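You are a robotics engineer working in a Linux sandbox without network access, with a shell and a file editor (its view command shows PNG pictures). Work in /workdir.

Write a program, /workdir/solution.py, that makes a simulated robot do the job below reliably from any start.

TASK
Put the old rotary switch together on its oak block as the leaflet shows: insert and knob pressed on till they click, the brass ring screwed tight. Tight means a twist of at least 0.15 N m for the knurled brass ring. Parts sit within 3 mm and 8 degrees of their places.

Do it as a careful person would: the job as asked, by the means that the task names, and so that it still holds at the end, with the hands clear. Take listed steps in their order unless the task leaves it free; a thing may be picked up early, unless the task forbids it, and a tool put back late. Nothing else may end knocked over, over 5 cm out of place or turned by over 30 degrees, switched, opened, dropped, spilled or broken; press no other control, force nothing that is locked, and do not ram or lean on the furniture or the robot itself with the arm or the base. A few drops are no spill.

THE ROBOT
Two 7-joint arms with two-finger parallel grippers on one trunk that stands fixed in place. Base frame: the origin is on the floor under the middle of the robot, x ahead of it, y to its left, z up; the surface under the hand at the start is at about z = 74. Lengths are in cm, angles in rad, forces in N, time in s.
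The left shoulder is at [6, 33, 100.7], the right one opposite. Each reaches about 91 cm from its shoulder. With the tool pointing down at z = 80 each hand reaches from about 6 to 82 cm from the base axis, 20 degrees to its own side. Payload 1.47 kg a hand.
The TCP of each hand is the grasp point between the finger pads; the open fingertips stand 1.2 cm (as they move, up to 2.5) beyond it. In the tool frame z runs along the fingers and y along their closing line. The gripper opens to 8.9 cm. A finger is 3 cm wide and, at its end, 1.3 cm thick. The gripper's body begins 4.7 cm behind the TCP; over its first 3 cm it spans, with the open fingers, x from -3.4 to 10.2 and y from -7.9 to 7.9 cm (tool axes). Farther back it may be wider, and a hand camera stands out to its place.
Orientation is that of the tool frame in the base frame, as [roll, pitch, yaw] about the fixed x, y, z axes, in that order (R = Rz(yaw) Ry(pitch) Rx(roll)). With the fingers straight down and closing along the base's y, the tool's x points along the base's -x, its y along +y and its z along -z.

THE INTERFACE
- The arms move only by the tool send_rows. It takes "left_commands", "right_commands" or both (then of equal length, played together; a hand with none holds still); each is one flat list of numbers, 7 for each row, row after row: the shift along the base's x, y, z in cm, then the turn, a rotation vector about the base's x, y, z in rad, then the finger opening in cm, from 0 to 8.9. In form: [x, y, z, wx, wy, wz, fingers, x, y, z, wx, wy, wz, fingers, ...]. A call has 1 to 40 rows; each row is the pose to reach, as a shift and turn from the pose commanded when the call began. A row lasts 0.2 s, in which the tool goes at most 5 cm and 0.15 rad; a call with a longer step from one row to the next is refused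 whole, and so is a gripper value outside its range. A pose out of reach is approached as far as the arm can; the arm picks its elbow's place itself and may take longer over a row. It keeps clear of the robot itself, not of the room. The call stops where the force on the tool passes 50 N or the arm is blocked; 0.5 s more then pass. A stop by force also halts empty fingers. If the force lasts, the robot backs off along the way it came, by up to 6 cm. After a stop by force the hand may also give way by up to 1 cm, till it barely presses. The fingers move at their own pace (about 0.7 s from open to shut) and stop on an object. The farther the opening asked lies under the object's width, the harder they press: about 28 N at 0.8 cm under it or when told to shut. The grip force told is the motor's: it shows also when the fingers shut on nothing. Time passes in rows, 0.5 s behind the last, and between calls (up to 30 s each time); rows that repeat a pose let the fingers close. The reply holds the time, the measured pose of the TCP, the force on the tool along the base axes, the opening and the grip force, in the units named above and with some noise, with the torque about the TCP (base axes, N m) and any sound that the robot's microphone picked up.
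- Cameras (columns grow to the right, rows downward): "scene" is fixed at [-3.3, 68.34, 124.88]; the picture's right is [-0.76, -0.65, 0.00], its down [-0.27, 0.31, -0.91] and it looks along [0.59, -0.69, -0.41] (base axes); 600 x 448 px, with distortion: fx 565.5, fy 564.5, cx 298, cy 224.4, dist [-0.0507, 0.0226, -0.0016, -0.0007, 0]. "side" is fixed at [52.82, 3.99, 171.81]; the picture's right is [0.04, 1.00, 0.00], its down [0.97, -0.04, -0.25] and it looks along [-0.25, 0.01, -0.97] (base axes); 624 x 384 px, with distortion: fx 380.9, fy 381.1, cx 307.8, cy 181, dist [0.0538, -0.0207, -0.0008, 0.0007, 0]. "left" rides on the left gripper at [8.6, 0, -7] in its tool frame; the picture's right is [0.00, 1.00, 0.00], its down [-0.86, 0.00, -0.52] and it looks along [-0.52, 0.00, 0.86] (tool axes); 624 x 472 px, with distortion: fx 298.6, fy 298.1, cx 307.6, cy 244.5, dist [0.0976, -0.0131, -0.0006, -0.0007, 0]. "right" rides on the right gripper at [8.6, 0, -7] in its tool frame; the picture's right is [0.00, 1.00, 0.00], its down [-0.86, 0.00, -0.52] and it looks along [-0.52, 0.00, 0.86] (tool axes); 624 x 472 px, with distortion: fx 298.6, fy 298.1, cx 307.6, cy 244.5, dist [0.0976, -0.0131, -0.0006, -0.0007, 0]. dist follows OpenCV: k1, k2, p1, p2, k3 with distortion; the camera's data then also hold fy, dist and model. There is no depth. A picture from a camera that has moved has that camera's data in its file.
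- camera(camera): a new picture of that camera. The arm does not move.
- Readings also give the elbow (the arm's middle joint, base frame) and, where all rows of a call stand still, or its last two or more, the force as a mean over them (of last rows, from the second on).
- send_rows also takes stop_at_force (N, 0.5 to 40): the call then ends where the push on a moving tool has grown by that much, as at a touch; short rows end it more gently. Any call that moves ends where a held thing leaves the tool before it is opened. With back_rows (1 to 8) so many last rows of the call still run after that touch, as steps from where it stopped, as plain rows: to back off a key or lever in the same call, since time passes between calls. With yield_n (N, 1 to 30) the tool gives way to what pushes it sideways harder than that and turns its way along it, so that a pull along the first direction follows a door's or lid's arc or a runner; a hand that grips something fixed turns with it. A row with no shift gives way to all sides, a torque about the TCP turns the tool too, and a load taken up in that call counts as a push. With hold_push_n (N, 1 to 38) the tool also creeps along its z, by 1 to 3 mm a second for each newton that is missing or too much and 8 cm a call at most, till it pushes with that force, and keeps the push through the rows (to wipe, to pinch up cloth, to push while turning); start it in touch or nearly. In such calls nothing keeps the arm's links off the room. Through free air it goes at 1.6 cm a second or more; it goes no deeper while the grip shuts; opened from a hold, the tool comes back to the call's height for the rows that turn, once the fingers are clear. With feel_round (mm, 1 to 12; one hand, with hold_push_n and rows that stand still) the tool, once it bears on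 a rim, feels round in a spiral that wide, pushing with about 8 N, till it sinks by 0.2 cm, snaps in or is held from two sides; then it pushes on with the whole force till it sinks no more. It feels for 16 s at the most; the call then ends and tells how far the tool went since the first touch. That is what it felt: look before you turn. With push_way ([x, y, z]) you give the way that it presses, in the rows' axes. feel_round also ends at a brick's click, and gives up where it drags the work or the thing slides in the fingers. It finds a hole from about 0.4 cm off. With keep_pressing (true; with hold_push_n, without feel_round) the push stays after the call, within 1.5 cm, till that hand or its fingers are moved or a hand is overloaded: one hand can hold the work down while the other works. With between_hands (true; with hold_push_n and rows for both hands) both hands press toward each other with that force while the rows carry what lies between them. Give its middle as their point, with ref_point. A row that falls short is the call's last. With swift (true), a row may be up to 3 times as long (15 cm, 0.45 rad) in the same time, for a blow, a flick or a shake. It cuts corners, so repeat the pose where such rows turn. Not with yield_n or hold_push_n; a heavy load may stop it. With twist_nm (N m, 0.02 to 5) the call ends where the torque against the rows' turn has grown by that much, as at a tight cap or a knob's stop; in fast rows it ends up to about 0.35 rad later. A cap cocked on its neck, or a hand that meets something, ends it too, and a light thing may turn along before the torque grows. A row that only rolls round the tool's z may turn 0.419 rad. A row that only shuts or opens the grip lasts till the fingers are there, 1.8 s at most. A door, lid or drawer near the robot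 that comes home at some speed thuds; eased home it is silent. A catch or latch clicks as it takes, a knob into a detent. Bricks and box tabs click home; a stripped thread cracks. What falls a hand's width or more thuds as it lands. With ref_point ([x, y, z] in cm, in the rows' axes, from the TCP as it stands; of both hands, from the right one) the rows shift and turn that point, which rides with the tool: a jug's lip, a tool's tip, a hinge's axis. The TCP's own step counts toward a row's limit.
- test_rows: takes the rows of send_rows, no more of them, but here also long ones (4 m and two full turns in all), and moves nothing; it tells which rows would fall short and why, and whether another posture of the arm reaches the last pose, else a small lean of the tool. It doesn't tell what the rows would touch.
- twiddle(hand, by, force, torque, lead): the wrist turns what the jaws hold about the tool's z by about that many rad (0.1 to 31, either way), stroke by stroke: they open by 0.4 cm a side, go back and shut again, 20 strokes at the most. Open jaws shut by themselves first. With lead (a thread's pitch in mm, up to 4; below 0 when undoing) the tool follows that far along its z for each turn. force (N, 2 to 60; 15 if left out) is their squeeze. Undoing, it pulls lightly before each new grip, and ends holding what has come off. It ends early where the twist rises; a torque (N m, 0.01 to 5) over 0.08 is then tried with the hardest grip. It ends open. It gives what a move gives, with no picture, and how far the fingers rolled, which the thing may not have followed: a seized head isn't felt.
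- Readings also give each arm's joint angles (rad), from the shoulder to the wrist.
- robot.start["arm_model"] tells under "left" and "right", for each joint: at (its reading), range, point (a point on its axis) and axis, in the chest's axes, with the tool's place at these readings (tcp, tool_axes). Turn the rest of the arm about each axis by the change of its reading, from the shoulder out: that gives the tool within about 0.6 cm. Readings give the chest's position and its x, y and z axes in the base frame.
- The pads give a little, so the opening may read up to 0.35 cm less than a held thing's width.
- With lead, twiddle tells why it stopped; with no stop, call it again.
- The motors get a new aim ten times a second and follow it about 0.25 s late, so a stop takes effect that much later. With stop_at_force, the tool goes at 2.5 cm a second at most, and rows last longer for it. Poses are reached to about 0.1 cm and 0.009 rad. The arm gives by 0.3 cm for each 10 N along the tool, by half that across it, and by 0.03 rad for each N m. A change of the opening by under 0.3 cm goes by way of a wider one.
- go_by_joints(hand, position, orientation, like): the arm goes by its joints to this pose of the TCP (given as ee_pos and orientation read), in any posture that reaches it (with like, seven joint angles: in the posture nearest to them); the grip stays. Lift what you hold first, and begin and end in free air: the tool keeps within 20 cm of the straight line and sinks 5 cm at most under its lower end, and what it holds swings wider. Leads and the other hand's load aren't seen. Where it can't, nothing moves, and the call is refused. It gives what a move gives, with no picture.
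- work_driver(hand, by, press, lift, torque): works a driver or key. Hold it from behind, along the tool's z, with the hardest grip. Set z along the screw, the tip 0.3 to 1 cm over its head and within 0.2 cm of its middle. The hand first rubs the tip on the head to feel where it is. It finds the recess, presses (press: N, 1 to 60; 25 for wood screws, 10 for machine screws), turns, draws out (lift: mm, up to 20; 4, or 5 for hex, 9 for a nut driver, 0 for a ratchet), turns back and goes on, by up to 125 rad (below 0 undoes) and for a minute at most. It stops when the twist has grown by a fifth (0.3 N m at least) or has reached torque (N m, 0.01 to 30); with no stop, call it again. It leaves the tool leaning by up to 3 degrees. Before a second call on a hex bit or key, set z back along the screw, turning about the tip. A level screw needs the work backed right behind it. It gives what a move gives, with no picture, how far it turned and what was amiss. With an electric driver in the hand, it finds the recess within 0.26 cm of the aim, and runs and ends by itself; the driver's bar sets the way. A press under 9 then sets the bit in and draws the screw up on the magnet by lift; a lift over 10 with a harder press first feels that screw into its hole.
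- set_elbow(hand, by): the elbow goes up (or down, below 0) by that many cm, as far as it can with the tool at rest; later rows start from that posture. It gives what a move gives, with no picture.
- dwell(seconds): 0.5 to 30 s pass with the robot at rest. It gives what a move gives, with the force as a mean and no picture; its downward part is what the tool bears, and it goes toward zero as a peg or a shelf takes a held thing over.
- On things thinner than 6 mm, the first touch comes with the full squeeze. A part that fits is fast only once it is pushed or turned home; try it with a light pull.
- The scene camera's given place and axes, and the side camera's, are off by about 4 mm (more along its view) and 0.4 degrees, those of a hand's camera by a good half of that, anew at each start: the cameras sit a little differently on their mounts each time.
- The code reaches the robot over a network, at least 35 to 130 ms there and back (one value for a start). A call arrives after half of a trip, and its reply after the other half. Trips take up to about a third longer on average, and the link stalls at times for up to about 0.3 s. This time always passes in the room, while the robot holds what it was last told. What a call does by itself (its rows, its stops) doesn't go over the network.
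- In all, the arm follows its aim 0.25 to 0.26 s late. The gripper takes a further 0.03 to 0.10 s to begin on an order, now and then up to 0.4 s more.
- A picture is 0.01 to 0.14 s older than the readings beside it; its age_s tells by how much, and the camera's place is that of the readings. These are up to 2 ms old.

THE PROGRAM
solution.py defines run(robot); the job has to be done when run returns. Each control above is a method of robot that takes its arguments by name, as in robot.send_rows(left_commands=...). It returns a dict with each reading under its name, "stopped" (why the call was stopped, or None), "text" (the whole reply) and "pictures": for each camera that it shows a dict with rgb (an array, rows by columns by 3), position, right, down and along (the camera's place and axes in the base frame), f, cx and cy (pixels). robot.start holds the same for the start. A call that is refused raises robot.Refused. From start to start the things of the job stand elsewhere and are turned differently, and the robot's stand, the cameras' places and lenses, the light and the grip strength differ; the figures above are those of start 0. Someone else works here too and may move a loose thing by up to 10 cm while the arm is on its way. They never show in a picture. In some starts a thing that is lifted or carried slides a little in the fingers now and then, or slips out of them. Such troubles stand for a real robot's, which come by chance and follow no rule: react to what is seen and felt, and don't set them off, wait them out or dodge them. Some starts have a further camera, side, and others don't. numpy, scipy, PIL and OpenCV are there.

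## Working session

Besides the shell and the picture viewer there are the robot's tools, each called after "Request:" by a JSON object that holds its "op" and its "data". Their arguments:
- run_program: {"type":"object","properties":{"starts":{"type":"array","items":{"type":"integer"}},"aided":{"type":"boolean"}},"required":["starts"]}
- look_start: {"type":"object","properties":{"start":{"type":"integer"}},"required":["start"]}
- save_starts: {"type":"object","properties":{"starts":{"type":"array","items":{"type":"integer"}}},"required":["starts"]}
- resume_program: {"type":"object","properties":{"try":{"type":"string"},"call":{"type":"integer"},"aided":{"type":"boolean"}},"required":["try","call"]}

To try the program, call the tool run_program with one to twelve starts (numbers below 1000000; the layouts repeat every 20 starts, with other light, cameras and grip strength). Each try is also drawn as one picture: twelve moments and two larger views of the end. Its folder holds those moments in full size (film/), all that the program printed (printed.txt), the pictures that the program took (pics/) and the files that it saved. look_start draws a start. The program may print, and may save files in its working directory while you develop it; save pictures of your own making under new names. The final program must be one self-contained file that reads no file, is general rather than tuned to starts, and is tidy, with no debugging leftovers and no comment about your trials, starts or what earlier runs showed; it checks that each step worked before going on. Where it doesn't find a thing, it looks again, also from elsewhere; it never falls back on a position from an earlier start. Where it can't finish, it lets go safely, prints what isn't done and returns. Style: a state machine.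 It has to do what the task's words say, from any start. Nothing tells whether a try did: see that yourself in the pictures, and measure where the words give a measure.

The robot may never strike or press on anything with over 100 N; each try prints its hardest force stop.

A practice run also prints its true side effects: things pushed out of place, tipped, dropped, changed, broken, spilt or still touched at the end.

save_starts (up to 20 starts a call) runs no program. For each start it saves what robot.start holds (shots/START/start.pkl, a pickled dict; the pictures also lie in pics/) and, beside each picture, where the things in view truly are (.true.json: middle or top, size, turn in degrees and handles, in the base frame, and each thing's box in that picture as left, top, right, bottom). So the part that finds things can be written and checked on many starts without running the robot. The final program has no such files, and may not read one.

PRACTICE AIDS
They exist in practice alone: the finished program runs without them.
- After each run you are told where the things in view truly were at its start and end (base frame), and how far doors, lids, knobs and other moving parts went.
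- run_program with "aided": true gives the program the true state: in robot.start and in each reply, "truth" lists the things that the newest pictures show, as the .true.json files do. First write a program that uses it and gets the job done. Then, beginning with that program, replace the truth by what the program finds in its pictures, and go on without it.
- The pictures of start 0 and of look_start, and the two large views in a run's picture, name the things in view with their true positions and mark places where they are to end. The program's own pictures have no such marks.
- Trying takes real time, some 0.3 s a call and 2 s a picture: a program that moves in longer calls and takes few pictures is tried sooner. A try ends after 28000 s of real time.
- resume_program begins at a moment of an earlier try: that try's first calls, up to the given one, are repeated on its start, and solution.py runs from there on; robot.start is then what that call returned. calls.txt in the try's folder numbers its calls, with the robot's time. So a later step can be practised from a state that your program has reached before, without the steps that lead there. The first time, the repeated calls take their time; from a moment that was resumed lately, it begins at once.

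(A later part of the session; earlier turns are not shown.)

```bash
cd /workdir; sed -n 1000,1330p sol.py
```

```text
    INSPECT = auto()
    SCREW = auto()
    TIGHTEN = auto()
    PROVE = auto()
    STRAIGHTEN = auto()
    CHECK = auto()
    RECOVER = auto()
    STOP = auto()


class Job:
    """The state machine: each state is a method that does a step, checks it and returns the next state."""

    def __init__(self, robot):
        self.robot, self.scene, self.sounds = robot, Scene(), Counter()
        self.hands = [Hand(robot, name, self.scene, self.sounds) for name in ("left", "right")]
        self.hand = None
        self.steps = ["insert", "cover", "ring", "screw", "knob", "check"]
        self.setbacks, self.visits, self.doubts = Counter(), Counter(), []
        self.held = None  # the part's pose in the fingers
        self.put_back = None  # the hand's lean at which the held part is to go back on the table
        self.astray = False  # the part may lie anyhow
        self.released = False  # the part was let go on the switch
        self.barred = []  # the tool poses on the way to which the fingers met something
        self.snaps = 0  # the snaps heard before the part was lifted
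        self.heading = None  # the block's yaw before the screwing
        self.flats = None  # the wrist's angle, less the block's yaw, at which the pads lie flat on the knurl
        self.turns, self.proofs = 0.0, []

    def run(self):
        state = State.SURVEY
        while state is not State.STOP and self.setbacks[self.step] < TRIES and self.visits[self.step, state] < VISITS:
            self.visits[self.step, state] += 1
            try:
                state = getattr(self, state.name.lower())()
            except (Setback, self.robot.Refused, ValueError) as reason:
                print(f"{self.step}: {reason}")
                self.setbacks[self.step] += 1
                state = State.RECOVER
        self.let_go()
        left = self.doubts + self.steps
        print("Not done: " + ", ".join(left) if left else "The switch is put together.")

    @property
    def step(self):
        return self.steps[0]

    @property
    def clicks(self):
        return self.sounds["snap"] - self.sounds["pop"]

    @property
    def clicked(self):
        return self.sounds["snap"] > self.snaps

    @property
    def block(self):
        return self.scene.bodies["block"]

    def advance(self):
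        if self.step in PARTS:
            self.scene.put_on(self.step, PARTS[self.step].rest)
        self.steps.pop(0)
        self.released, self.barred = False, []
        return State.LOCATE if self.steps else State.STOP

    # -- finding things

    def survey(self):
        for hand in self.hands:
            self.take_stock(View(self.robot.start["pictures"][hand.name], hand, hand.pose, hand.opening))
        for hand in self.hands:
            hand.swing(hand.aim)  # draws the elbow in
            hand.travel(hand.parking)
            self.take_stock(hand.look())
        return State.LOCATE

    def take_stock(self, view):
        self.scene.note_table(view)
        for name in sorted(self.scene.missing):
            if name != self.step or not self.astray:
                self.scene.search(view, name)

    def use(self, hand):
        if self.hand not in (None, hand):
            self.hand.travel(self.hand.parking)
        self.hand = hand

    def sight(self, name):
        """Measure a thing in a new picture, wherever it is in it."""
        view = self.hand.look()
        if not self.scene.search(view, name):
            self.scene.missing.add(name)
            raise Setback(f"the {name} is not in sight")
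        return view

    def lookouts(self, name):
        """Hands and poses to look from: at the thing's last place first, then all over the table."""
        spots = [(40, 0), (40, -28), (40, 28), (58, -25), (58, 25), (28, 0)]
        if name in self.scene.bodies:
            spots.insert(0, self.scene.bodies[name].p[:2])
        for wrists in ((2.5, -2.5), (1.2, -1.2, 0.0)):
            for spot in (np.r_[spot, TABLE] for spot in spots):
                hands = sorted(self.hands, key=lambda hand: hand.distance(spot) - 15 * (hand is self.hand))
                for wrist in wrists:
                    poses = [(hand, hand.viewing(spot, wrist, 0, 44)) for hand in hands]
                    yield from [(hand, pose) for hand, pose in poses
                                if hand.reaches(pose) and self.scene.headroom(pose, hand.opening) > 1][:1]

    def look_round(self, spot):
        """Pictures of a spot from several sides."""
        hand, views = self.hand, []
        hand.grip(8.9)
        for wrist, lean in ALL_ROUND:
            poses = [hand.viewing(spot, side * wrist, lean, distance)
                     for side in (hand.side, -hand.side) for distance in (21, 25)]
            poses = [pose for pose in poses if hand.reaches(pose) and self.scene.clearance(pose, hand.opening) > 1]
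            if poses:
                hand.travel(poses[0])
                views.append(hand.look())
        return views

    def examine(self, name, spot):
        """Look for a part from several sides: on the switch if that is near the spot, else lying anyhow."""
        scene, views = self.scene, self.look_round(spot)
        if len(views) < 2:
            return
        at_switch = scene.off_axis(spot) < 6 and any([scene.follow(view, "block") for view in views])
        if at_switch and scene.search_stack(views, name) or scene.search_anyhow(views, name, spot):
            scene.review(views, name)
            self.astray = False

    def find(self, name):
        """Look for a missing thing from place to place; for a part, examine where it may lie, by its colour."""
        scene, lookouts, tried = self.scene, self.lookouts(name), []
        if name == self.step and self.astray and scene.off_axis(scene.bodies[name].p) < 3:
            self.examine(name, self.block.p + 4 * UP)
        while name in scene.missing:
            hand, pose = next(lookouts, (None, None))
            if hand is None:
                self.setbacks[self.step] += TRIES // 2
                self.astray = False
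                raise Setback(f"the {name} is nowhere to be seen")
            self.use(hand)
            hand.travel(pose)
            view = hand.look()
            self.take_stock(view)
            patches = scene.strays(view, name, scene.bodies.get(name, pose).p) if name in PARTS else []
            for spot in (patch.place for patch in patches[:2]):
                if name in scene.missing and sum(np.linalg.norm(spot - other) < 3 for other in tried) < 2:
                    tried.append(spot)
                    self.use(max(self.hands, key=lambda hand: (self.within_reach(hand, spot), hand.calibrated)))
                    self.examine(name, spot)

    def within_reach(self, hand, p):
        return hand.reaches(hand.posed([*p[:2], CRUISE + 2], 0.0))

    def locate(self):
        """Make sure of the things for this step, and choose the hand."""
        if self.put_back is not None:
            return State.SET_DOWN
        needed = ["block"] + [self.step] * (self.step in PARTS and not self.released and not self.held)
        for name in needed:
            self.find(name)
        if not self.held:
            places = [self.scene.bodies[name].p for name in needed]
            coming = [self.block.p] + [pose.p for pose in self.scene.present.values()]
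            self.use(max(self.hands, key=lambda hand: ([self.within_reach(hand, p) for p in reversed(places)],
                                                       hand.calibrated, -max(map(hand.distance, coming)))))
        if not self.within_reach(self.hand, self.block.p):
            if not self.held and len(needed) == 1:
                raise Setback("the block is out of reach")
            self.put_back = 0.0 if self.held else None
            return State.SET_DOWN if self.held else State.GRASP
        if not self.hand.calibrated and not self.held:
            return State.CALIBRATE
        if self.step not in PARTS:
            return State[self.step.upper()]
        return State.INSPECT if self.released else State.ALIGN if self.held else State.GRASP

    def calibrate(self):
        """Find how the camera sits on the gripper, from pictures of the block taken from several sides."""
        hand, mount, views = self.hand, self.hand.mount, self.look_round(self.block([1.5, 0, 2]))
        if not any([self.scene.search(view, "block") for view in views]):
            self.scene.missing.add("block")
            raise Setback("the block is not in sight")
        bodies, quality = fit(views, self.scene.stack, self.scene.present, 1.0, calibrate=True)
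        if quality < 0.85:
            hand.mount = mount
            self.scene.missing.add("block")
            raise Setback("the pictures of the block disagree")
        self.scene.bodies.update(bodies)
        hand.calibrated = True
        return State.LOCATE

    # -- moving the parts

    def best_pose(self, p, yaws, opening, but):
        """Of the tool poses with these yaws at a place, the one with room, a view of the tips and an easy wrist."""
        hand, scene = self.hand, self.scene

        def merit(pose):
            room = min(2.0, scene.clearance(pose, opening, but))
            sees = room > 0.1 and scene.in_sight(pose(hand.mount.p), pose([0, 0, 2.4]), but)
            return room + 2 * sees - 0.2 * abs(abs(hand.wrist(pose)) - 1.9)

        return hand.choose([pointing_down(p, yaw) for yaw in yaws], merit)

    def grasp_pose(self):
        part, body = PARTS[self.step], self.scene.bodies[self.step]
        keyed = {"insert": np.pi / 2 + np.linspace(-0.6, 0.6, 5), "knob": [0.0]}
        yaws = np.add.outer([body.yaw, body.yaw + np.pi], keyed.get(self.step, np.arange(0, np.pi, 0.2))).ravel()
        return self.best_pose(body.p + UP * (part.tip + fingertip(part.width)), yaws, part.width + 2, [self.step])

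    def grasp(self):
        """Take the part from above, unless it is found in its place. A ring down by the cover is upside down."""
        hand, name, part, bodies = self.hand, self.step, PARTS[self.step], self.scene.bodies
        if self.scene.sits(name, part.rest) and (self.clicked or not part.keyed):
            return self.advance()
        if name == "ring" and self.scene.sits(name, part.seat):
            bodies[name] = bodies[name] @ RING_TURNED_OVER
        if bodies[name].tilt > 0.1 or not hand.reaches(hand.posed(bodies[name].p + 2.4 * UP, 0.0)):
            return State.REGRIP
        goal, expected = self.grasp_pose(), bodies[name]
        if self.scene.clearance(goal, part.width + 2, [name]) < 0.1:
            return State.REGRIP
        hand.grip(part.width + 2)
        hand.travel(goal.at_height(max(goal.p[2] + 6, CRUISE + 2)))
        for height in (hand.aim.p[2], max(goal.p[2] + 3, CRUISE - 3)):
            if height < hand.aim.p[2]:
                hand.move(goal.at_height(height))
            self.sight(name)
            shift, turn = bodies[name].p - expected.p, wrap(bodies[name].yaw - expected.yaw, np.pi) * part.keyed
            if np.linalg.norm(shift) > 1.5 or abs(turn) > 0.3:
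                return State.LOCATE
            goal, expected = pointing_down(goal.p + shift, goal.yaw + turn), bodies[name]
        if hand.move(goal, 0.5, stop_at_force=4):
            raise Setback("the fingers met something")
        hand.settle(goal, 0.1)
        self.scene.follow(hand.look(), name, span=0.4)
        hand.grip(part.width - 1.5)
        if not hand.holds(part.width):
            raise Setback(f"the fingers did not close on the {name}")
        self.lift()
        return State.LOCATE

    def regrip(self):
        """Take a part that lies askew, hemmed in or at the end of the reach, in order to set it down better."""
        hand, name, body = self.hand, self.step, self.scene.bodies[self.step]
        for goal, width, lean in regrips(name, body):
            stages = ((goal, 1.2), (goal, 0), (goal.shifted(2 * UP), 1.2), (goal.at_height(CRUISE), 1.2))
            met = sum(np.linalg.norm(goal.p - bad.p) < 3 and abs(goal.R[:, 1] @ bad.R[:, 1]) > 0.95
                      for bad in self.barred)
            if met < 2 and all(self.scene.clearance(pose, width + play, [name]) > 0.1 for pose, play in stages) \
                    and hand.reaches(goal) and hand.reaches(goal.at_height(CRUISE)):
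                break
        else:
            return State.DRAG
        hand.grip(width + 1.2)
        hand.travel(goal.at_height(CRUISE))
        hand.settle(goal.at_height(CRUISE), 0.1)
        if body.tilt < 0.1 and self.scene.search(hand.look(), name) \
                and np.linalg.norm(self.scene.bodies[name].p - body.p) > 1:
            return State.LOCATE
        if hand.move(goal, 0.4, stop_at_force=4) and hand.pose.p[2] > goal.p[2] + 0.3:
            self.barred.append(goal)
            raise Setback("the fingers met something")
        hand.grip(0)
        if not hand.holding:
            raise Setback(f"the fingers did not close on the {name}")
        self.put_back = lean
        self.lift()
        return State.HAND_OVER if upturned_cover(name, body) and lean > 0.95 else State.SET_DOWN

    def drag(self):
        """Pull a part that is hemmed in toward free room, with the shut fingers on its top."""
        hand, name, scene = self.hand, self.step, self.scene
        cloud, others = scene.bodies[name](CLOUDS[name]), set(scene.present) - {name}

        def freedom(points):
            return min(scene.gap(points, others), scene.room_at(points).min(), points[:, 0].min() - 22)

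        away = max(lathe([(1, 0)], facets=16), key=lambda way: sum(freedom(cloud + k * way) for k in (1, 2, 4)))
        top = np.r_[cloud.mean(0)[:2], cloud[:, 2].max() + fingertip(0)]
        goal = self.best_pose(top + 0.9 * away, self.block.yaw + np.arange(0, 2 * np.pi, np.pi / 4), 0, [name])
        if scene.gap(cloud, others) < 3 and scene.clearance(goal, 0, [name]) > -0.1:
            hand.grip(0)
            hand.travel(goal.at_height(CRUISE))
            if hand.move(goal.shifted(-0.7 * UP), 0.2, stop_at_force=3):
                hand.move(hand.aim.shifted(4 * away), 0.3)
        raise Setback(f"there was no room to take the {name}")

    def lift(self):
        """Lift the part, unless its weight tells that it is fast on the switch and brings the block along."""
        hand, start, body = self.hand, self.hand.aim, self.scene.bodies[self.step]
        self.held, self.snaps = hand.pose.inverse() @ body, self.sounds["snap"]
        self.scene.lose(self.step)
        hand.rise(start.p[2] + 1.5, 0.5)
        if self.scene.off_axis(body.p) < 1 and hand.push < -1.8:
            hand.move(start, 0.15, stop_at_force=4)
            self.held, self.put_back, self.released = None, None, True
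            raise Setback(f"the {self.step} is fast on the switch")
        hand.rise(CRUISE)
        if not hand.holding:
            raise Slip(f"the {self.step} has left the fingers")

    def measure_held(self, view):
        """Measure the part in the fingers, where it may have slid down."""
        name, tool, best = self.step, view.tool, 0.4
        if not self.hand.holds(PARTS[name].width):
            raise Slip(f"the {name} has left the fingers")
        guesses = [tool @ self.held.shifted([0, -self.held.p[1], slide]) for slide in (0, 0.4, 0.8, 1.2)]
        for guess in guesses:
            bodies, quality = fit([view], [name], {name: guess}, 0.25, IN_HAND, tool.R)
            if quality > best + 0.03:
                best, self.held = quality, tool.inverse() @ bodies[name]

    def carrying(self, foot, yaw):
        """The tool pose with this yaw that brings the held part's foot to a place."""
        tool = pointing_down([0, 0, 0], yaw)
        return tool.shifted(foot - tool(self.held.p))

    def set_down(self, leeway=1.8):
        """Put the held part on a free spot of the table, if possible in the middle where both hands reach."""
        hand, name, scene, lean = self.hand, self.step, self.scene, self.put_back
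        hanging = -(pointing_down([0, 0, 0], 0, lean) @ self.held)(CLOUDS[name])[:, 2].min()
        height = TABLE + max(hanging, reach_down(hand.opening, lean) + 0.2)
        poses = [hand.posed([x, y, height], wrist, lean)
                 for x in range(34, 56, 4) for y in range(-32, 33, 4) for wrist in (-2.0, -1.3, 1.3, 2.0)]
        goal = hand.choose(poses, lambda pose: min(5, scene.clearance(pose, 8.9), scene.clearance(pose, 0))
                           - 0.3 * max(0, abs(pose.p[1]) - 12) - 0.1 * abs(pose.p[0] - 45)
```

```bash
cd /workdir; sed -n 1330,1605p sol.py; cp sol.py solution.py; cp sol.py sol_074.py; cp -r src src_074
```

```text
                           - 0.3 * max(0, abs(pose.p[1]) - 12) - 0.1 * abs(pose.p[0] - 45)
                           - 0.02 * np.linalg.norm(pose.p - hand.aim.p))
        hand.travel(goal.at_height(CRUISE))
        if not hand.move(goal.shifted(2.5 * UP), 0.5, stop_at_force=4):
            hand.move(goal.shifted(-0.4 * UP), 0.2, stop_at_force=3)
        if hand.pose.p[2] > goal.p[2] + leeway:
            raise Setback(f"found no footing for the {name}")
        scene.bodies[name] = hand.pose @ self.held
        self.held, self.put_back, self.astray = None, None, True
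        hand.grip(hand.opening + 2)
        hand.rise(CRUISE)
        return State.LOCATE

    def hand_over(self):
        """Hold the cover out level, so that the other hand can take it by its dome and stand it up."""
        giver, part = self.hand, PARTS["cover"]
        taker = idle = next(hand for hand in self.hands if hand is not giver)
        poses = [pointing_down([x, y * giver.side, z], -1.8 * giver.side, -1.4)
                 for z in (CRUISE + 1, CRUISE + 6) for x in (40, 44, 36) for y in (4, 8, 0)]
        giver.travel(giver.choose(poses, lambda pose: min(
            1.5, *(self.scene.clearance(pose @ Pose(share * BACKED_OFF.p), 8.9) for share in (0, 0.5, 1)))))
        body = giver.pose @ self.held
        across, down = giver.pose.R[:, 1], -body.R[:, 2]
        y = np.cross(down, across) / np.linalg.norm(np.cross(down, across))
        poses = [Pose(body(UP * fingertip(part.width)), np.c_[np.cross(side, down), side, down]) for side in (y, -y)]
        goal = taker.choose(poses, lambda pose: -abs(taker.wrist(pose)))
        try:
            taker.grip(8.9)
            taker.travel(pointing_down((goal @ BACKED_OFF).p, goal.yaw))
            taker.move(goal @ BACKED_OFF)
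            if taker.move(goal, 0.4, stop_at_force=4):
                raise Setback("the fingers met something")
            taker.grip(0)
            if not taker.holds(part.width):
                raise Setback("the other hand did not close on the cover")
            self.hand, self.held, self.put_back, idle = taker, taker.pose.inverse() @ body, 0.0, giver
        finally:
            idle.grip(8.9)
            idle.move(idle.aim @ BACKED_OFF, 1.0)
            idle.travel(idle.parking)
        taker.move(pointing_down(taker.aim.p, taker.aim.yaw))
        return State.SET_DOWN

    def turn_to_fit(self):
        return wrap(self.block.yaw - (self.hand.pose @ self.held).yaw, np.pi) * PARTS[self.step].keyed

    def align(self):
        """Bring the part just over its place, measuring it and the block in the same pictures."""
        hand, part, axis = self.hand, PARTS[self.step], self.block.p
        yaws = hand.pose.yaw + self.turn_to_fit() + np.arange(0, 2 * np.pi, np.pi if part.keyed else 0.2)
        yaw = self.best_pose(axis + UP * (part.rest + self.held.p[2]), yaws, part.width + 1.5, self.scene.stack).yaw
        hand.travel(self.carrying(axis + UP * HOVER, yaw))
        hand.move(self.carrying(axis + UP * min(HOVER, part.entry + 3), yaw))
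        for within in (0.3, 0.06):
            view = hand.look()
            self.measure_held(view)
            if not self.scene.search(view, "block", {self.step: hand.pose @ self.held}):
                self.scene.missing.add("block")
                self.put_back = 0.0
                raise Setback("the block is not under the hand")
            if np.linalg.norm(self.block.p - axis) > 1.5:
                return State.LOCATE
            goal = self.carrying(self.block.p + UP * (part.entry + 0.5), hand.pose.yaw + self.turn_to_fit())
            hand.move(goal, 1.5)
            hand.settle(goal, within)
        return State.SEAT

    def lower(self):
        """Lower the part till it bears, nudging it past lead-ins and, for a keyed one, feeling round for them."""
        hand, name, part = self.hand, self.step, PARTS[self.step]
        home = hand.aim.at_height(TABLE + part.rest + self.held.p[2])
        for _ in range(3):
            touched = hand.move(home.shifted(-0.5 * UP), 0.15, stop_at_force=4)
            if not touched or hand.pose.p[2] < home.p[2] + 0.4:
                break
            hand.move(hand.aim.shifted(-0.4 * UP), 0.07)
            if hand.push > 4:
                break
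        if part.keyed and hand.pose.p[2] > home.p[2] + 0.4:
            hand.send([np.zeros(6)] * 2, hold_push_n=10, feel_round=3)
        if name == "ring" and not touched:
            self.held, self.put_back = self.held @ RING_TURNED_OVER, 0.0
            raise Setback("the ring slides over its thread, so it is upside down")
        if hand.pose.p[2] > home.p[2] + 0.4 or not touched:
            raise Setback(f"the {name} did not go on")

    def seat(self):
        """Put the part on and press a keyed one till it clicks. After a click it is fast and must not be lifted."""
        hand, name, part = self.hand, self.step, PARTS[self.step]
        try:
            self.lower()
            for _ in range(8 * part.keyed):
                if not self.clicked and hand.push < 15:
                    hand.move(hand.aim.shifted(-0.15 * UP), 0.1)
        except Setback:
            if not (part.keyed and self.clicked):
                raise
        if part.keyed and not self.clicked:
            raise Setback(f"the {name} did not click")
        hand.grip(part.width + 1.6)
        self.held, self.released = None, True
        self.scene.put_on(name, part.rest)
        return State.INSPECT

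    def inspect(self):
        """See that the part sits where it should; if this picture leaves a doubt, it will be sought from all sides."""
        name, part, scene = self.step, PARTS[self.step], self.scene
        self.hand.rise(CRUISE + 1)
        scene.put_on(name, part.rest)
        if scene.search_stack([self.sight("block")], name) and scene.sits(name, part.rest):
            return self.advance()
        self.released = False
        raise Setback(f"the {name} is not seen in its place")

    # -- the ring

    def grip_ring(self, wrist):
        """Close the fingers round the ring, clear of the cover, with the wrist at this angle."""
        hand, scene, ring = self.hand, self.scene, PARTS["ring"]
        height = TABLE + ring.seat + 0.45 + fingertip(ring.width)
        scene.put_on("ring", max(ring.seat, ring.rest - PITCH * self.turns))
        if hand.asked != ring.width + 1.3:
            hand.grip(ring.width + 1.3)
        if np.linalg.norm(self.block.at_height(height).p - hand.aim.p) < 1:
            hand.roll(wrist - hand.wrist(hand.aim))
        else:
            hand.travel(hand.posed(self.block.at_height(CRUISE).p, wrist))
            self.sight("block")
            if np.linalg.norm((self.block.p - hand.aim.p)[:2]) > 1:
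                raise Setback("the block has moved")
            if hand.move(hand.posed(self.block.at_height(height).p, wrist), 0.5, stop_at_force=4):
                raise Setback("the fingers met something")
        if not scene.follow(hand.look(), "block"):
            raise Setback("the ring is not between the fingers")
        goal = hand.posed(self.block.at_height(height).p, wrist)
        hand.move(goal)
        hand.settle(goal, 0.1)
        hand.grip(0)
        if not hand.holds(ring.width):
            raise Setback("the fingers did not close on the ring")

    def screw(self):
        """Run the ring down by one long, light stroke, stopping short of its seat so that the block does not turn."""
        hand = self.hand
        if self.heading is None:
            self.heading = self.block.yaw
        if self.turns > FREE_TURNS - 0.1:
            return State.TIGHTEN
        self.grip_ring(STROKE / 2)
        try:
            hand.roll(-min(STROKE, (FREE_TURNS - self.turns) * 2 * np.pi), 0.35, hold_push_n=3, twist_nm=0.1)
        finally:
            self.turns += (STROKE / 2 - hand.wrist(hand.pose)) / (2 * np.pi)
        hand.grip(PARTS["ring"].width + 1.3)
        return State.SCREW

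    def release_ring(self):
        self.hand.press(1)
        self.hand.grip(PARTS["ring"].width + 1.3)
        self.hand.rise(CRUISE)
        self.sight("block")

    def tighten(self):
        """One slow stroke up to a firm twist and a nip beyond, pushing down hard so that the block stays put."""
        hand, twists, push = self.hand, [0.0], 22
        self.grip_ring(STROKE / 2)
        hand.press(push)
        while len(twists) < 32 and np.mean(twists[-2:]) < FIRM and sum(twist > TIGHT for twist in twists) < 5:
            hand.roll(-0.1, 0.06, hold_push_n=push)
            twists.append(hand.twist)
        hand.roll(-NIP, 0.04, hold_push_n=push)
        self.turns += 0.5
        self.release_ring()
        self.flats = hand.wrist(hand.pose) + 0.08 - self.block.yaw
        if len(twists) == 32:
            raise Setback("the ring still turns freely")
        return State.PROVE

    def prove(self):
        """Under a hard push the fingers slide onto the cover and rub on it. So measure the twist under a light one."""
        hand, twists, push = self.hand, [0.0, 0.0], (10, 7, 5)[len(self.proofs) % 3]
        clear = TABLE + PARTS["ring"].seat + fingertip(PARTS["ring"].width) + 0.1
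        self.grip_ring(wrap(self.flats + self.block.yaw))
        hand.press(push)
        while len(twists) < 10 and sorted(twists)[-2] < TIGHT:
            hand.roll(-0.04, hold_push_n=push)
            if hand.pose.p[2] < clear:
                break
            twists.append(hand.twist)
        self.release_ring()
        self.proofs.append(np.mean(sorted(twists)[-2:]))
        if max(self.proofs) < TIGHT and len(self.proofs) < 6:
            return State.PROVE if len(self.proofs) % 3 else State.TIGHTEN
        if max(self.proofs) < REQUIRED:
            self.doubts.append(f"the ring's twist (only {max(self.proofs):.2f} N m was felt)")
        return State.STRAIGHTEN

    def straighten(self):
        """Screwing drags the block round: turn it back by the tight ring, with too little twist to undo that."""
        if not 0.25 < wrap(self.heading - self.block.yaw) < 1.5 or self.visits[self.step, State.STRAIGHTEN] > 4:
            return self.advance()
        self.grip_ring(wrap(self.flats + self.block.yaw))
        before = self.hand.pose.yaw
        self.hand.roll(wrap(self.heading - self.block.yaw), 0.04, twist_nm=0.1)
        self.scene.bodies.update(self.scene.turned("block", wrap(self.hand.pose.yaw - before)))
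        self.release_ring()
        return State.STRAIGHTEN

    # -- the clicks

    def press_on(self, height, opening):
        """Press the fingertips on the switch at this height over the table, across the knob's wing."""
        hand = self.hand
        hand.grip(opening)
        yaws = hand.bearing(self.block.p) + np.arange(0.5, 2 * np.pi, 0.5)
        hand.travel(self.best_pose(self.block.p + UP * 14, yaws, opening, ()))
        self.sight("block")
        place = self.block.p + UP * (height + fingertip(opening))
        goal = self.best_pose(place, self.block.yaw + np.array([0, np.pi]), opening, self.scene.stack)
        hand.travel(goal.at_height(CRUISE + 1))
        hand.settle(goal.at_height(CRUISE + 1), 0.12)
        if hand.move(goal.shifted(-0.7 * UP), 0.25, stop_at_force=4):
            hand.move(hand.aim.shifted(-0.3 * UP), 0.1)
        hand.move(hand.aim.shifted(UP), 0.3)
        hand.rise(CRUISE + 1)

    def check(self):
        """Work on the ring or the knob can spring the insert from its pins: press it home again by the cover."""
        self.press_on(PARTS["ring"].seat, PARTS["ring"].width + 1.1)
        if self.clicks < 2 and self.setbacks[self.step]:
            self.press_on(PARTS["knob"].seat + 2.5, 0)
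        if self.clicks < 2:
            self.setbacks[self.step] += TRIES // 4
            raise Setback("a part was heard to come loose and has not clicked again")
        return self.advance()

    # -- when things go wrong

    def back_off(self):
        """Get back into free air, with the part if it is still in the fingers."""
        hand = self.hand
        if self.held and not hand.holding:
            self.scene.bodies[self.step] = hand.pose @ self.held
            self.held, self.put_back, self.astray = None, None, True
        if not self.held:
            hand.grip(hand.opening + 1.5)
        hand.rise(CRUISE + 1)

    def recover(self):
        """Trust a loose part's place no longer, and take a fresh grip on a held one that keeps failing."""
        if self.hand is None:
            return State.SURVEY
        self.back_off()
        if self.held and self.put_back is None and self.setbacks[self.step] % 3 == 2:
            self.put_back = 0.0
        if self.step in PARTS and not self.released and self.step not in self.scene.missing:
            self.scene.lose(self.step)
            self.astray = True
        return State.LOCATE

    def let_go(self):
        """Put down what is held, at last on whatever bears it, and take the hand away."""
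        for leeway in (1.8, 1.8, 8) if self.hand else ():
            try:
                self.back_off()
                if self.held:
                    self.put_back = self.put_back or 0.0
                    self.set_down(leeway)
                self.hand.travel(self.hand.parking)
                return
            except (Setback, self.robot.Refused) as reason:
                print(f"letting go: {reason}")


def run(robot):
    Job(robot).run()
```

Request:
{"op": "run_program", "data": {"starts": [540,541,542,543,544,545,546,547,548,549,550,551]}}

```text
start 540: the program ran to its end; ended at 393 s after 245 calls; force stops 0; side effects: none; picture: runs/074_start540/film.png
truly, at the start (base frame, cm): oak switch block middle [35.3, 6.5, 75.5], turned -89.0 degrees; round switch cover middle [47.0, -7.0, 75.3], turned -103.0 degrees; porcelain switch insert middle [27.0, 9.2, 76.4], turned 18.0 degrees; knurled brass ring middle [42.3, 6.8, 74.4], turned -22.0 degrees; cream wing knob middle [46.7, -18.6, 75.2], turned 126.0 degrees; switch leaflet middle [70.2, 11.7, 87.3], turned -81.0 degrees
truly, at the end (base frame, cm): oak switch block middle [34.7, 6.3, 75.5], turned -95.0 degrees; round switch cover middle [35.1, 10.5, 77.4], turned -168.0 degrees; porcelain switch insert middle [35.1, 10.5, 78.5], turned -95.0 degrees; knurled brass ring middle [35.1, 10.5, 79.2], turned 53.0 degrees; cream wing knob middle [35.1, 10.5, 81.0], turned -95.0 degrees; two-hole fuse cover middle [35.0, 56.0, 75.8], turned -8.0 degrees
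The switch is put together.

start 541: the program ran to its end; ended at 553 s after 325 calls; force stops 0; side effects: none; picture: runs/074_start541/film.png
truly, at the start (base frame, cm): oak switch block middle [42.5, -4.0, 75.5], turned -29.0 degrees; round switch cover middle [41.9, -17.8, 75.3], turned -92.0 degrees; porcelain switch insert middle [38.7, 8.3, 76.4], turned -94.0 degrees; knurled brass ring middle [30.0, 0.0, 74.4], turned 71.0 degrees; cream wing knob middle [30.9, -14.9, 75.2], turned 178.0 degrees; switch leaflet middle [68.9, 8.2, 87.3], turned -94.0 degrees
truly, at the end (base frame, cm): oak switch block middle [39.8, -1.3, 75.5], turned -49.0 degrees; round switch cover middle [37.0, 1.9, 77.4], turned -164.0 degrees; porcelain switch insert middle [37.0, 2.0, 78.5], turned -51.0 degrees; knurled brass ring middle [37.0, 2.0, 79.2], turned 102.0 degrees; cream wing knob middle [37.0, 2.0, 81.0], turned -48.0 degrees; two-hole fuse cover middle [35.0, 56.0, 75.8], turned -8.0 degrees
insert: the insert did not go on
insert: the insert did not go on
The switch is put together.

start 542: the program ran to its end; ended at 368 s after 236 calls; force stops 0; side effects: none; picture: runs/074_start542/film.png
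truly, at the start (base frame, cm): oak switch block middle [51.5, 5.6, 75.5], turned 68.0 degrees; round switch cover middle [45.4, -19.7, 75.3], turned 96.0 degrees; porcelain switch insert middle [39.6, -7.5, 76.4], turned 20.0 degrees; knurled brass ring middle [50.5, 21.0, 74.4], turned -42.0 degrees; cream wing knob middle [37.7, 2.4, 75.2], turned -109.0 degrees; two-hole fuse cover middle [45.0, 46.0, 75.8], turned -8.0 degrees; switch leaflet middle [77.4, -6.1, 87.3], turned -80.0 degrees
truly, at the end (base frame, cm): oak switch block middle [51.7, 6.2, 75.5], turned 58.0 degrees; round switch cover middle [49.4, 2.6, 77.4], turned 156.0 degrees; porcelain switch insert middle [49.4, 2.6, 78.5], turned 59.0 degrees; knurled brass ring middle [49.4, 2.6, 79.2], turned -110.0 degrees; cream wing knob middle [49.4, 2.6, 81.0], turned -124.0 degrees; two-hole fuse cover middle [45.0, 46.0, 75.8], turned -8.0 degrees; porcelain fuse cap middle [59.0, 49.0, 75.6], turned 90.0 degrees
The switch is put together.

start 543: the program ran to its end; ended at 416 s after 261 calls; force stops 0; side effects: none; picture: runs/074_start543/film.png
truly, at the start (base frame, cm): oak switch block middle [51.4, -7.1, 75.5], turned -14.0 degrees; round switch cover middle [56.9, 6.7, 75.3], turned 157.0 degrees; porcelain switch insert middle [58.6, 24.4, 76.4], turned 143.0 degrees; knurled brass ring middle [31.3, 29.7, 74.4], turned -167.0 degrees; cream wing knob middle [37.6, -15.4, 75.2], turned -56.0 degrees; switch leaflet middle [75.5, 7.5, 87.3], turned -88.0 degrees; two-hole fuse cover middle [40.0, 56.0, 75.8], turned -8.0 degrees; porcelain fuse cap middle [54.0, 59.0, 75.6], turned 90.0 degrees
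truly, at the end (base frame, cm): oak switch block middle [51.3, -6.9, 75.5], turned -22.0 degrees; round switch cover middle [47.3, -5.3, 77.4], turned 40.0 degrees; porcelain switch insert middle [47.3, -5.3, 78.5], turned -24.0 degrees; knurled brass ring middle [47.3, -5.3, 79.2], turned -138.0 degrees; cream wing knob middle [47.3, -5.3, 81.0], turned 160.0 degrees; two-hole fuse cover middle [40.0, 56.0, 75.8], turned -8.0 degrees
The switch is put together.

start 544: the program ran to its end; ended at 390 s after 242 calls; force stops 0; side effects: none; picture: runs/074_start544/film.png
truly, at the start (base frame, cm): oak switch block middle [53.2, -14.9, 75.5], turned -80.0 degrees; round switch cover middle [42.0, -36.2, 75.3], turned -94.0 degrees; porcelain switch insert middle [36.2, -7.8, 76.4], turned -18.0 degrees; knurled brass ring middle [36.3, 6.7, 74.4], turned 171.0 degrees; cream wing knob middle [41.4, -16.6, 75.2], turned 142.0 degrees; switch leaflet middle [72.8, -8.0, 87.3], turned -100.0 degrees; two-hole fuse cover middle [40.0, 41.0, 75.8], turned -8.0 degrees; porcelain fuse cap middle [54.0, 44.0, 75.6], turned 90.0 degrees
truly, at the end (base frame, cm): oak switch block middle [53.0, -14.9, 75.5], turned -86.0 degrees; round switch cover middle [52.7, -10.7, 77.4], turned -7.0 degrees; porcelain switch insert middle [52.7, -10.7, 78.5], turned -86.0 degrees; knurled brass ring middle [52.7, -10.7, 79.2], turned -47.0 degrees; cream wing knob middle [52.7, -10.7, 81.0], turned -86.0 degrees; two-hole fuse cover middle [40.0, 41.0, 75.8], turned -8.0 degrees; porcelain fuse cap middle [54.0, 44.0, 75.6], turned 90.0 degrees; slate fuse board middle [44.0, 62.0, 77.1], turned -92.0 degrees
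The switch is put together.

start 545: the program ran to its end; ended at 500 s after 292 calls; force stops 0; side effects: none; picture: runs/074_start545/film.png
truly, at the start (base frame, cm): oak switch block middle [31.6, -6.4, 75.5], turned -83.0 degrees; round switch cover middle [33.4, -22.8, 75.3], turned -30.0 degrees; porcelain switch insert middle [40.5, -0.9, 76.4], turned 131.0 degrees; knurled brass ring middle [49.9, -24.6, 74.4], turned -104.0 degrees; cream wing knob middle [39.9, -10.0, 75.2], turned -92.0 degrees; switch leaflet middle [64.1, 1.0, 87.3], turned -93.0 degrees
truly, at the end (base frame, cm): oak switch block middle [32.2, -6.9, 75.5], turned -84.0 degrees; round switch cover middle [31.8, -2.7, 77.4], turned -93.0 degrees; porcelain switch insert middle [31.8, -2.7, 78.5], turned 96.0 degrees; knurled brass ring middle [31.8, -2.7, 79.2], turned -118.0 degrees; cream wing knob middle [31.8, -2.7, 81.0], turned -86.0 degrees; two-hole fuse cover middle [35.0, 46.0, 75.8], turned -8.0 degrees; porcelain fuse cap middle [49.0, 49.0, 75.6], turned 90.0 degrees; slate fuse board middle [39.0, 67.0, 77.1], turned -92.0 degrees
The switch is put together.

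start 546: the program ran to its end; ended at 396 s after 239 calls; force stops 0; side effects: none; picture: runs/074_start546/film.png
truly, at the start (base frame, cm): oak switch block middle [40.6, -6.4, 75.5], turned 101.0 degrees; round switch cover middle [44.7, -26.3, 75.3], turned -176.0 degrees; porcelain switch insert middle [52.1, 4.9, 76.4], turned 90.0 degrees; knurled brass ring middle [51.7, -17.2, 74.4], turned 51.0 degrees; cream wing knob middle [53.0, -24.1, 75.2], turned -178.0 degrees; switch leaflet middle [69.2, -21.3, 87.3], turned -83.0 degrees
truly, at the end (base frame, cm): oak switch block middle [41.4, -6.2, 75.5], turned 91.0 degrees; round switch cover middle [41.5, -10.5, 77.4], turned 125.0 degrees; porcelain switch insert middle [41.5, -10.5, 78.5], turned 89.0 degrees; knurled brass ring middle [41.5, -10.5, 79.2], turned 146.0 degrees; cream wing knob middle [41.5, -10.5, 81.0], turned 91.0 degrees; two-hole fuse cover middle [40.0, 41.0, 75.8], turned -8.0 degrees; porcelain fuse cap middle [54.0, 44.0, 75.6], turned 90.0 degrees
The switch is put together.

start 547: the program ran to its end; ended at 443 s after 270 calls; force stops 0; side effects: none; picture: runs/074_start547/film.png
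truly, at the start (base frame, cm): oak switch block middle [47.7, -9.1, 75.5], turned 65.0 degrees; round switch cover middle [46.6, -24.7, 75.3], turned -19.0 degrees; porcelain switch insert middle [41.4, 6.0, 76.4], turned -90.0 degrees; knurled brass ring middle [52.1, 4.0, 74.4], turned 2.0 degrees; cream wing knob middle [31.3, -1.5, 75.2], turned -6.0 degrees; switch leaflet middle [73.2, 5.9, 87.3], turned -94.0 degrees; two-hole fuse cover middle [40.0, 46.0, 75.8], turned -8.0 degrees
truly, at the end (base frame, cm): oak switch block middle [48.8, -9.1, 75.5], turned 53.0 degrees; round switch cover middle [46.3, -12.5, 77.4], turned -92.0 degrees; porcelain switch insert middle [46.3, -12.5, 78.5], turned -126.0 degrees; knurled brass ring middle [46.3, -12.5, 79.2], turned -54.0 degrees; cream wing knob middle [46.3, -12.5, 81.0], turned 55.0 degrees; two-hole fuse cover middle [40.0, 46.0, 75.8], turned -8.0 degrees; porcelain fuse cap middle [54.0, 49.0, 75.6], turned 90.0 degrees; slate fuse board middle [44.0, 67.0, 77.1], turned -92.0 degrees
The switch is put together.

start 548: the program ran to its end; ended at 623 s after 375 calls; force stops 0; side effects: none; picture: runs/074_start548/film.png
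truly, at the start (base frame, cm): oak switch block middle [38.9, -19.6, 75.5], turned 52.0 degrees; round switch cover middle [46.6, 1.2, 75.3], turned 136.0 degrees; porcelain switch insert middle [38.3, 13.8, 76.4], turned -161.0 degrees; knurled brass ring middle [57.4, 21.6, 74.4], turned -32.0 degrees; cream wing knob middle [38.7, 0.2, 75.2], turned -114.0 degrees; switch leaflet middle [72.6, 8.3, 87.3], turned -87.0 degrees
truly, at the end (base frame, cm): oak switch block middle [39.7, -19.5, 75.5], turned 43.0 degrees; round switch cover middle [36.5, -22.4, 77.4], turned 157.0 degrees; porcelain switch insert middle [36.5, -22.4, 78.5], turned 43.0 degrees; knurled brass ring middle [36.5, -22.4, 79.2], turned -70.0 degrees; cream wing knob middle [36.5, -22.4, 81.0], turned -136.0 degrees; two-hole fuse cover middle [40.0, 61.0, 75.8], turned -8.0 degrees
cover: stopped (right hand): the held thing left the tool; the commanded pose is now the measured one
The switch is put together.

start 549: the program ran to its end; ended at 426 s after 269 calls; force stops 0; side effects: none; picture: runs/074_start549/film.png
truly, at the start (base frame, cm): oak switch block middle [53.3, 4.1, 75.5], turned -139.0 degrees; round switch cover middle [39.1, -5.8, 75.3], turned -75.0 degrees; porcelain switch insert middle [37.2, 3.8, 76.4], turned 124.0 degrees; knurled brass ring middle [31.4, -11.6, 74.4], turned -177.0 degrees; cream wing knob middle [30.7, -0.3, 75.2], turned 97.0 degrees; switch leaflet middle [74.5, -8.2, 87.3], turned -95.0 degrees; two-hole fuse cover middle [40.0, 51.0, 75.8], turned -8.0 degrees
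truly, at the end (base frame, cm): oak switch block middle [53.3, 3.6, 75.5], turned -139.0 degrees; round switch cover middle [56.5, 6.4, 77.4], turned -7.0 degrees; porcelain switch insert middle [56.6, 6.4, 78.5], turned 41.0 degrees; knurled brass ring middle [56.6, 6.4, 79.2], turned -60.0 degrees; cream wing knob middle [56.6, 6.4, 81.0], turned -140.0 degrees; two-hole fuse cover middle [40.0, 51.0, 75.8], turned -8.0 degrees; porcelain fuse cap middle [54.0, 54.0, 75.6], turned 90.0 degrees
The switch is put together.

start 550: the program ran to its end; ended at 458 s after 286 calls; force stops 0; side effects: none; picture: runs/074_start550/film.png
truly, at the start (base frame, cm): oak switch block middle [35.2, -3.7, 75.5], turned 163.0 degrees; round switch cover middle [28.5, -18.2, 75.3], turned 52.0 degrees; porcelain switch insert middle [52.9, 12.6, 76.4], turned 77.0 degrees; knurled brass ring middle [44.9, -18.7, 74.4], turned 39.0 degrees; cream wing knob middle [52.2, -18.3, 75.2], turned 146.0 degrees; switch leaflet middle [71.0, -4.8, 87.3], turned -86.0 degrees
truly, at the end (base frame, cm): oak switch block middle [36.6, -3.3, 75.5], turned 151.0 degrees; round switch cover middle [40.3, -5.4, 77.4], turned -29.0 degrees; porcelain switch insert middle [40.3, -5.4, 78.5], turned -29.0 degrees; knurled brass ring middle [40.3, -5.4, 79.2], turned 4.0 degrees; cream wing knob middle [40.3, -5.4, 81.0], turned 152.0 degrees; two-hole fuse cover middle [40.0, 51.0, 75.8], turned -8.0 degrees
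ring: the fingers did not close on the ring
The switch is put together.

start 551: the program ran to its end; ended at 1349 s after 885 calls; force stops 0; side effects: none; picture: runs/074_start551/film.png
truly, at the start (base frame, cm): oak switch block middle [39.4, -37.7, 75.5], turned -130.0 degrees; round switch cover middle [53.1, -19.1, 75.3], turned -27.0 degrees; porcelain switch insert middle [41.6, -15.6, 76.4], turned -44.0 degrees; knurled brass ring middle [47.9, -7.2, 74.4], turned 8.0 degrees; cream wing knob middle [66.2, -32.2, 75.2], turned 37.0 degrees; switch leaflet middle [73.1, -3.0, 87.3], turned -98.0 degrees
truly, at the end (base frame, cm): oak switch block middle [39.4, -37.7, 75.5], turned -130.0 degrees; round switch cover middle [53.1, -19.1, 75.3], turned -27.0 degrees; porcelain switch insert middle [28.8, -24.2, 75.4], turned -104.0 degrees; knurled brass ring middle [47.9, -7.2, 74.4], turned 8.0 degrees; cream wing knob middle [66.2, -32.2, 75.2], turned 37.0 degrees; two-hole fuse cover middle [40.0, 41.0, 75.8], turned -8.0 degrees; porcelain fuse cap middle [54.0, 44.0, 75.6], turned 90.0 degrees; slate fuse board middle [44.0, 62.0, 77.1], turned -92.0 degrees
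insert: the insert has left the fingers
insert: the insert is nowhere to be seen
insert: the insert is nowhere to be seen
Not done: insert, cover, ring, screw, knob, check
```

```bash
cd /workdir; cmp sol.py solution.py && echo same; ls runs/074_start551 runs/074_start551/film; ls runs/074_start551/pics | wc -l; head -80 runs/074_start551/calls.txt | cut -c1-220
```

```text
same
runs/074_start551:
calls.txt
film
film.png
pics
printed.txt
solution.py

runs/074_start551/film:
00_0s.png
01_56s.png
02_92s.png
03_146s.png
04_230s.png
05_322s.png
06_496s.png
07_646s.png
08_798s.png
09_984s.png
10_1153s.png
11_1349s.png
422
1 14.0 s go_by_joints
2 15.8 s go_by_joints
3 17.2 s go_by_joints
4 18.8 s go_by_joints
5 20.5 s go_by_joints
6 20.6 s camera
7 22.4 s go_by_joints
8 23.9 s go_by_joints
9 25.1 s go_by_joints
10 27.5 s go_by_joints
11 29.9 s go_by_joints
12 29.9 s camera
13 31.2 s send_rows
14 33.2 s go_by_joints
15 35.0 s go_by_joints
16 36.7 s go_by_joints
17 36.7 s camera
18 38.5 s go_by_joints
19 38.5 s camera
20 41.8 s go_by_joints
21 43.7 s go_by_joints
22 43.8 s camera
23 46.3 s go_by_joints
24 46.4 s camera
25 49.0 s go_by_joints
26 49.1 s camera
27 51.2 s send_rows
28 53.9 s go_by_joints
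29 56.4 s go_by_joints
30 56.5 s camera
31 58.1 s send_rows
32 58.2 s camera
33 60.0 s send_rows
34 61.2 s send_rows
35 62.6 s go_by_joints
36 62.6 s camera
37 64.7 s send_rows
38 64.8 s camera
39 68.8 s send_rows
40 68.9 s camera
41 70.6 s send_rows
42 72.4 s send_rows
43 74.0 s send_rows
44 75.5 s send_rows
45 76.7 s send_rows
46 79.5 s go_by_joints
47 82.0 s go_by_joints
48 84.5 s go_by_joints
49 84.6 s camera
50 86.1 s send_rows
51 89.1 s go_by_joints
52 91.7 s go_by_joints
53 94.3 s go_by_joints
54 94.4 s camera
55 96.2 s go_by_joints
56 96.2 s camera
57 98.1 s go_by_joints
58 99.5 s go_by_joints
59 100.7 s send_rows
60 100.7 s camera
61 102.3 s send_rows
62 103.6 s go_by_joints
63 103.7 s camera
64 106.4 s go_by_joints
65 106.5 s camera
66 107.6 s send_rows
67 110.2 s go_by_joints
68 113.0 s go_by_joints
69 113.1 s camera
70 116.2 s go_by_joints
71 118.3 s go_by_joints
72 119.5 s send_rows
73 119.5 s camera
74 121.1 s send_rows
75 123.4 s go_by_joints
76 123.5 s camera
77 126.1 s go_by_joints
78 126.2 s camera
79 128.9 s go_by_joints
80 131.4 s go_by_joints
```

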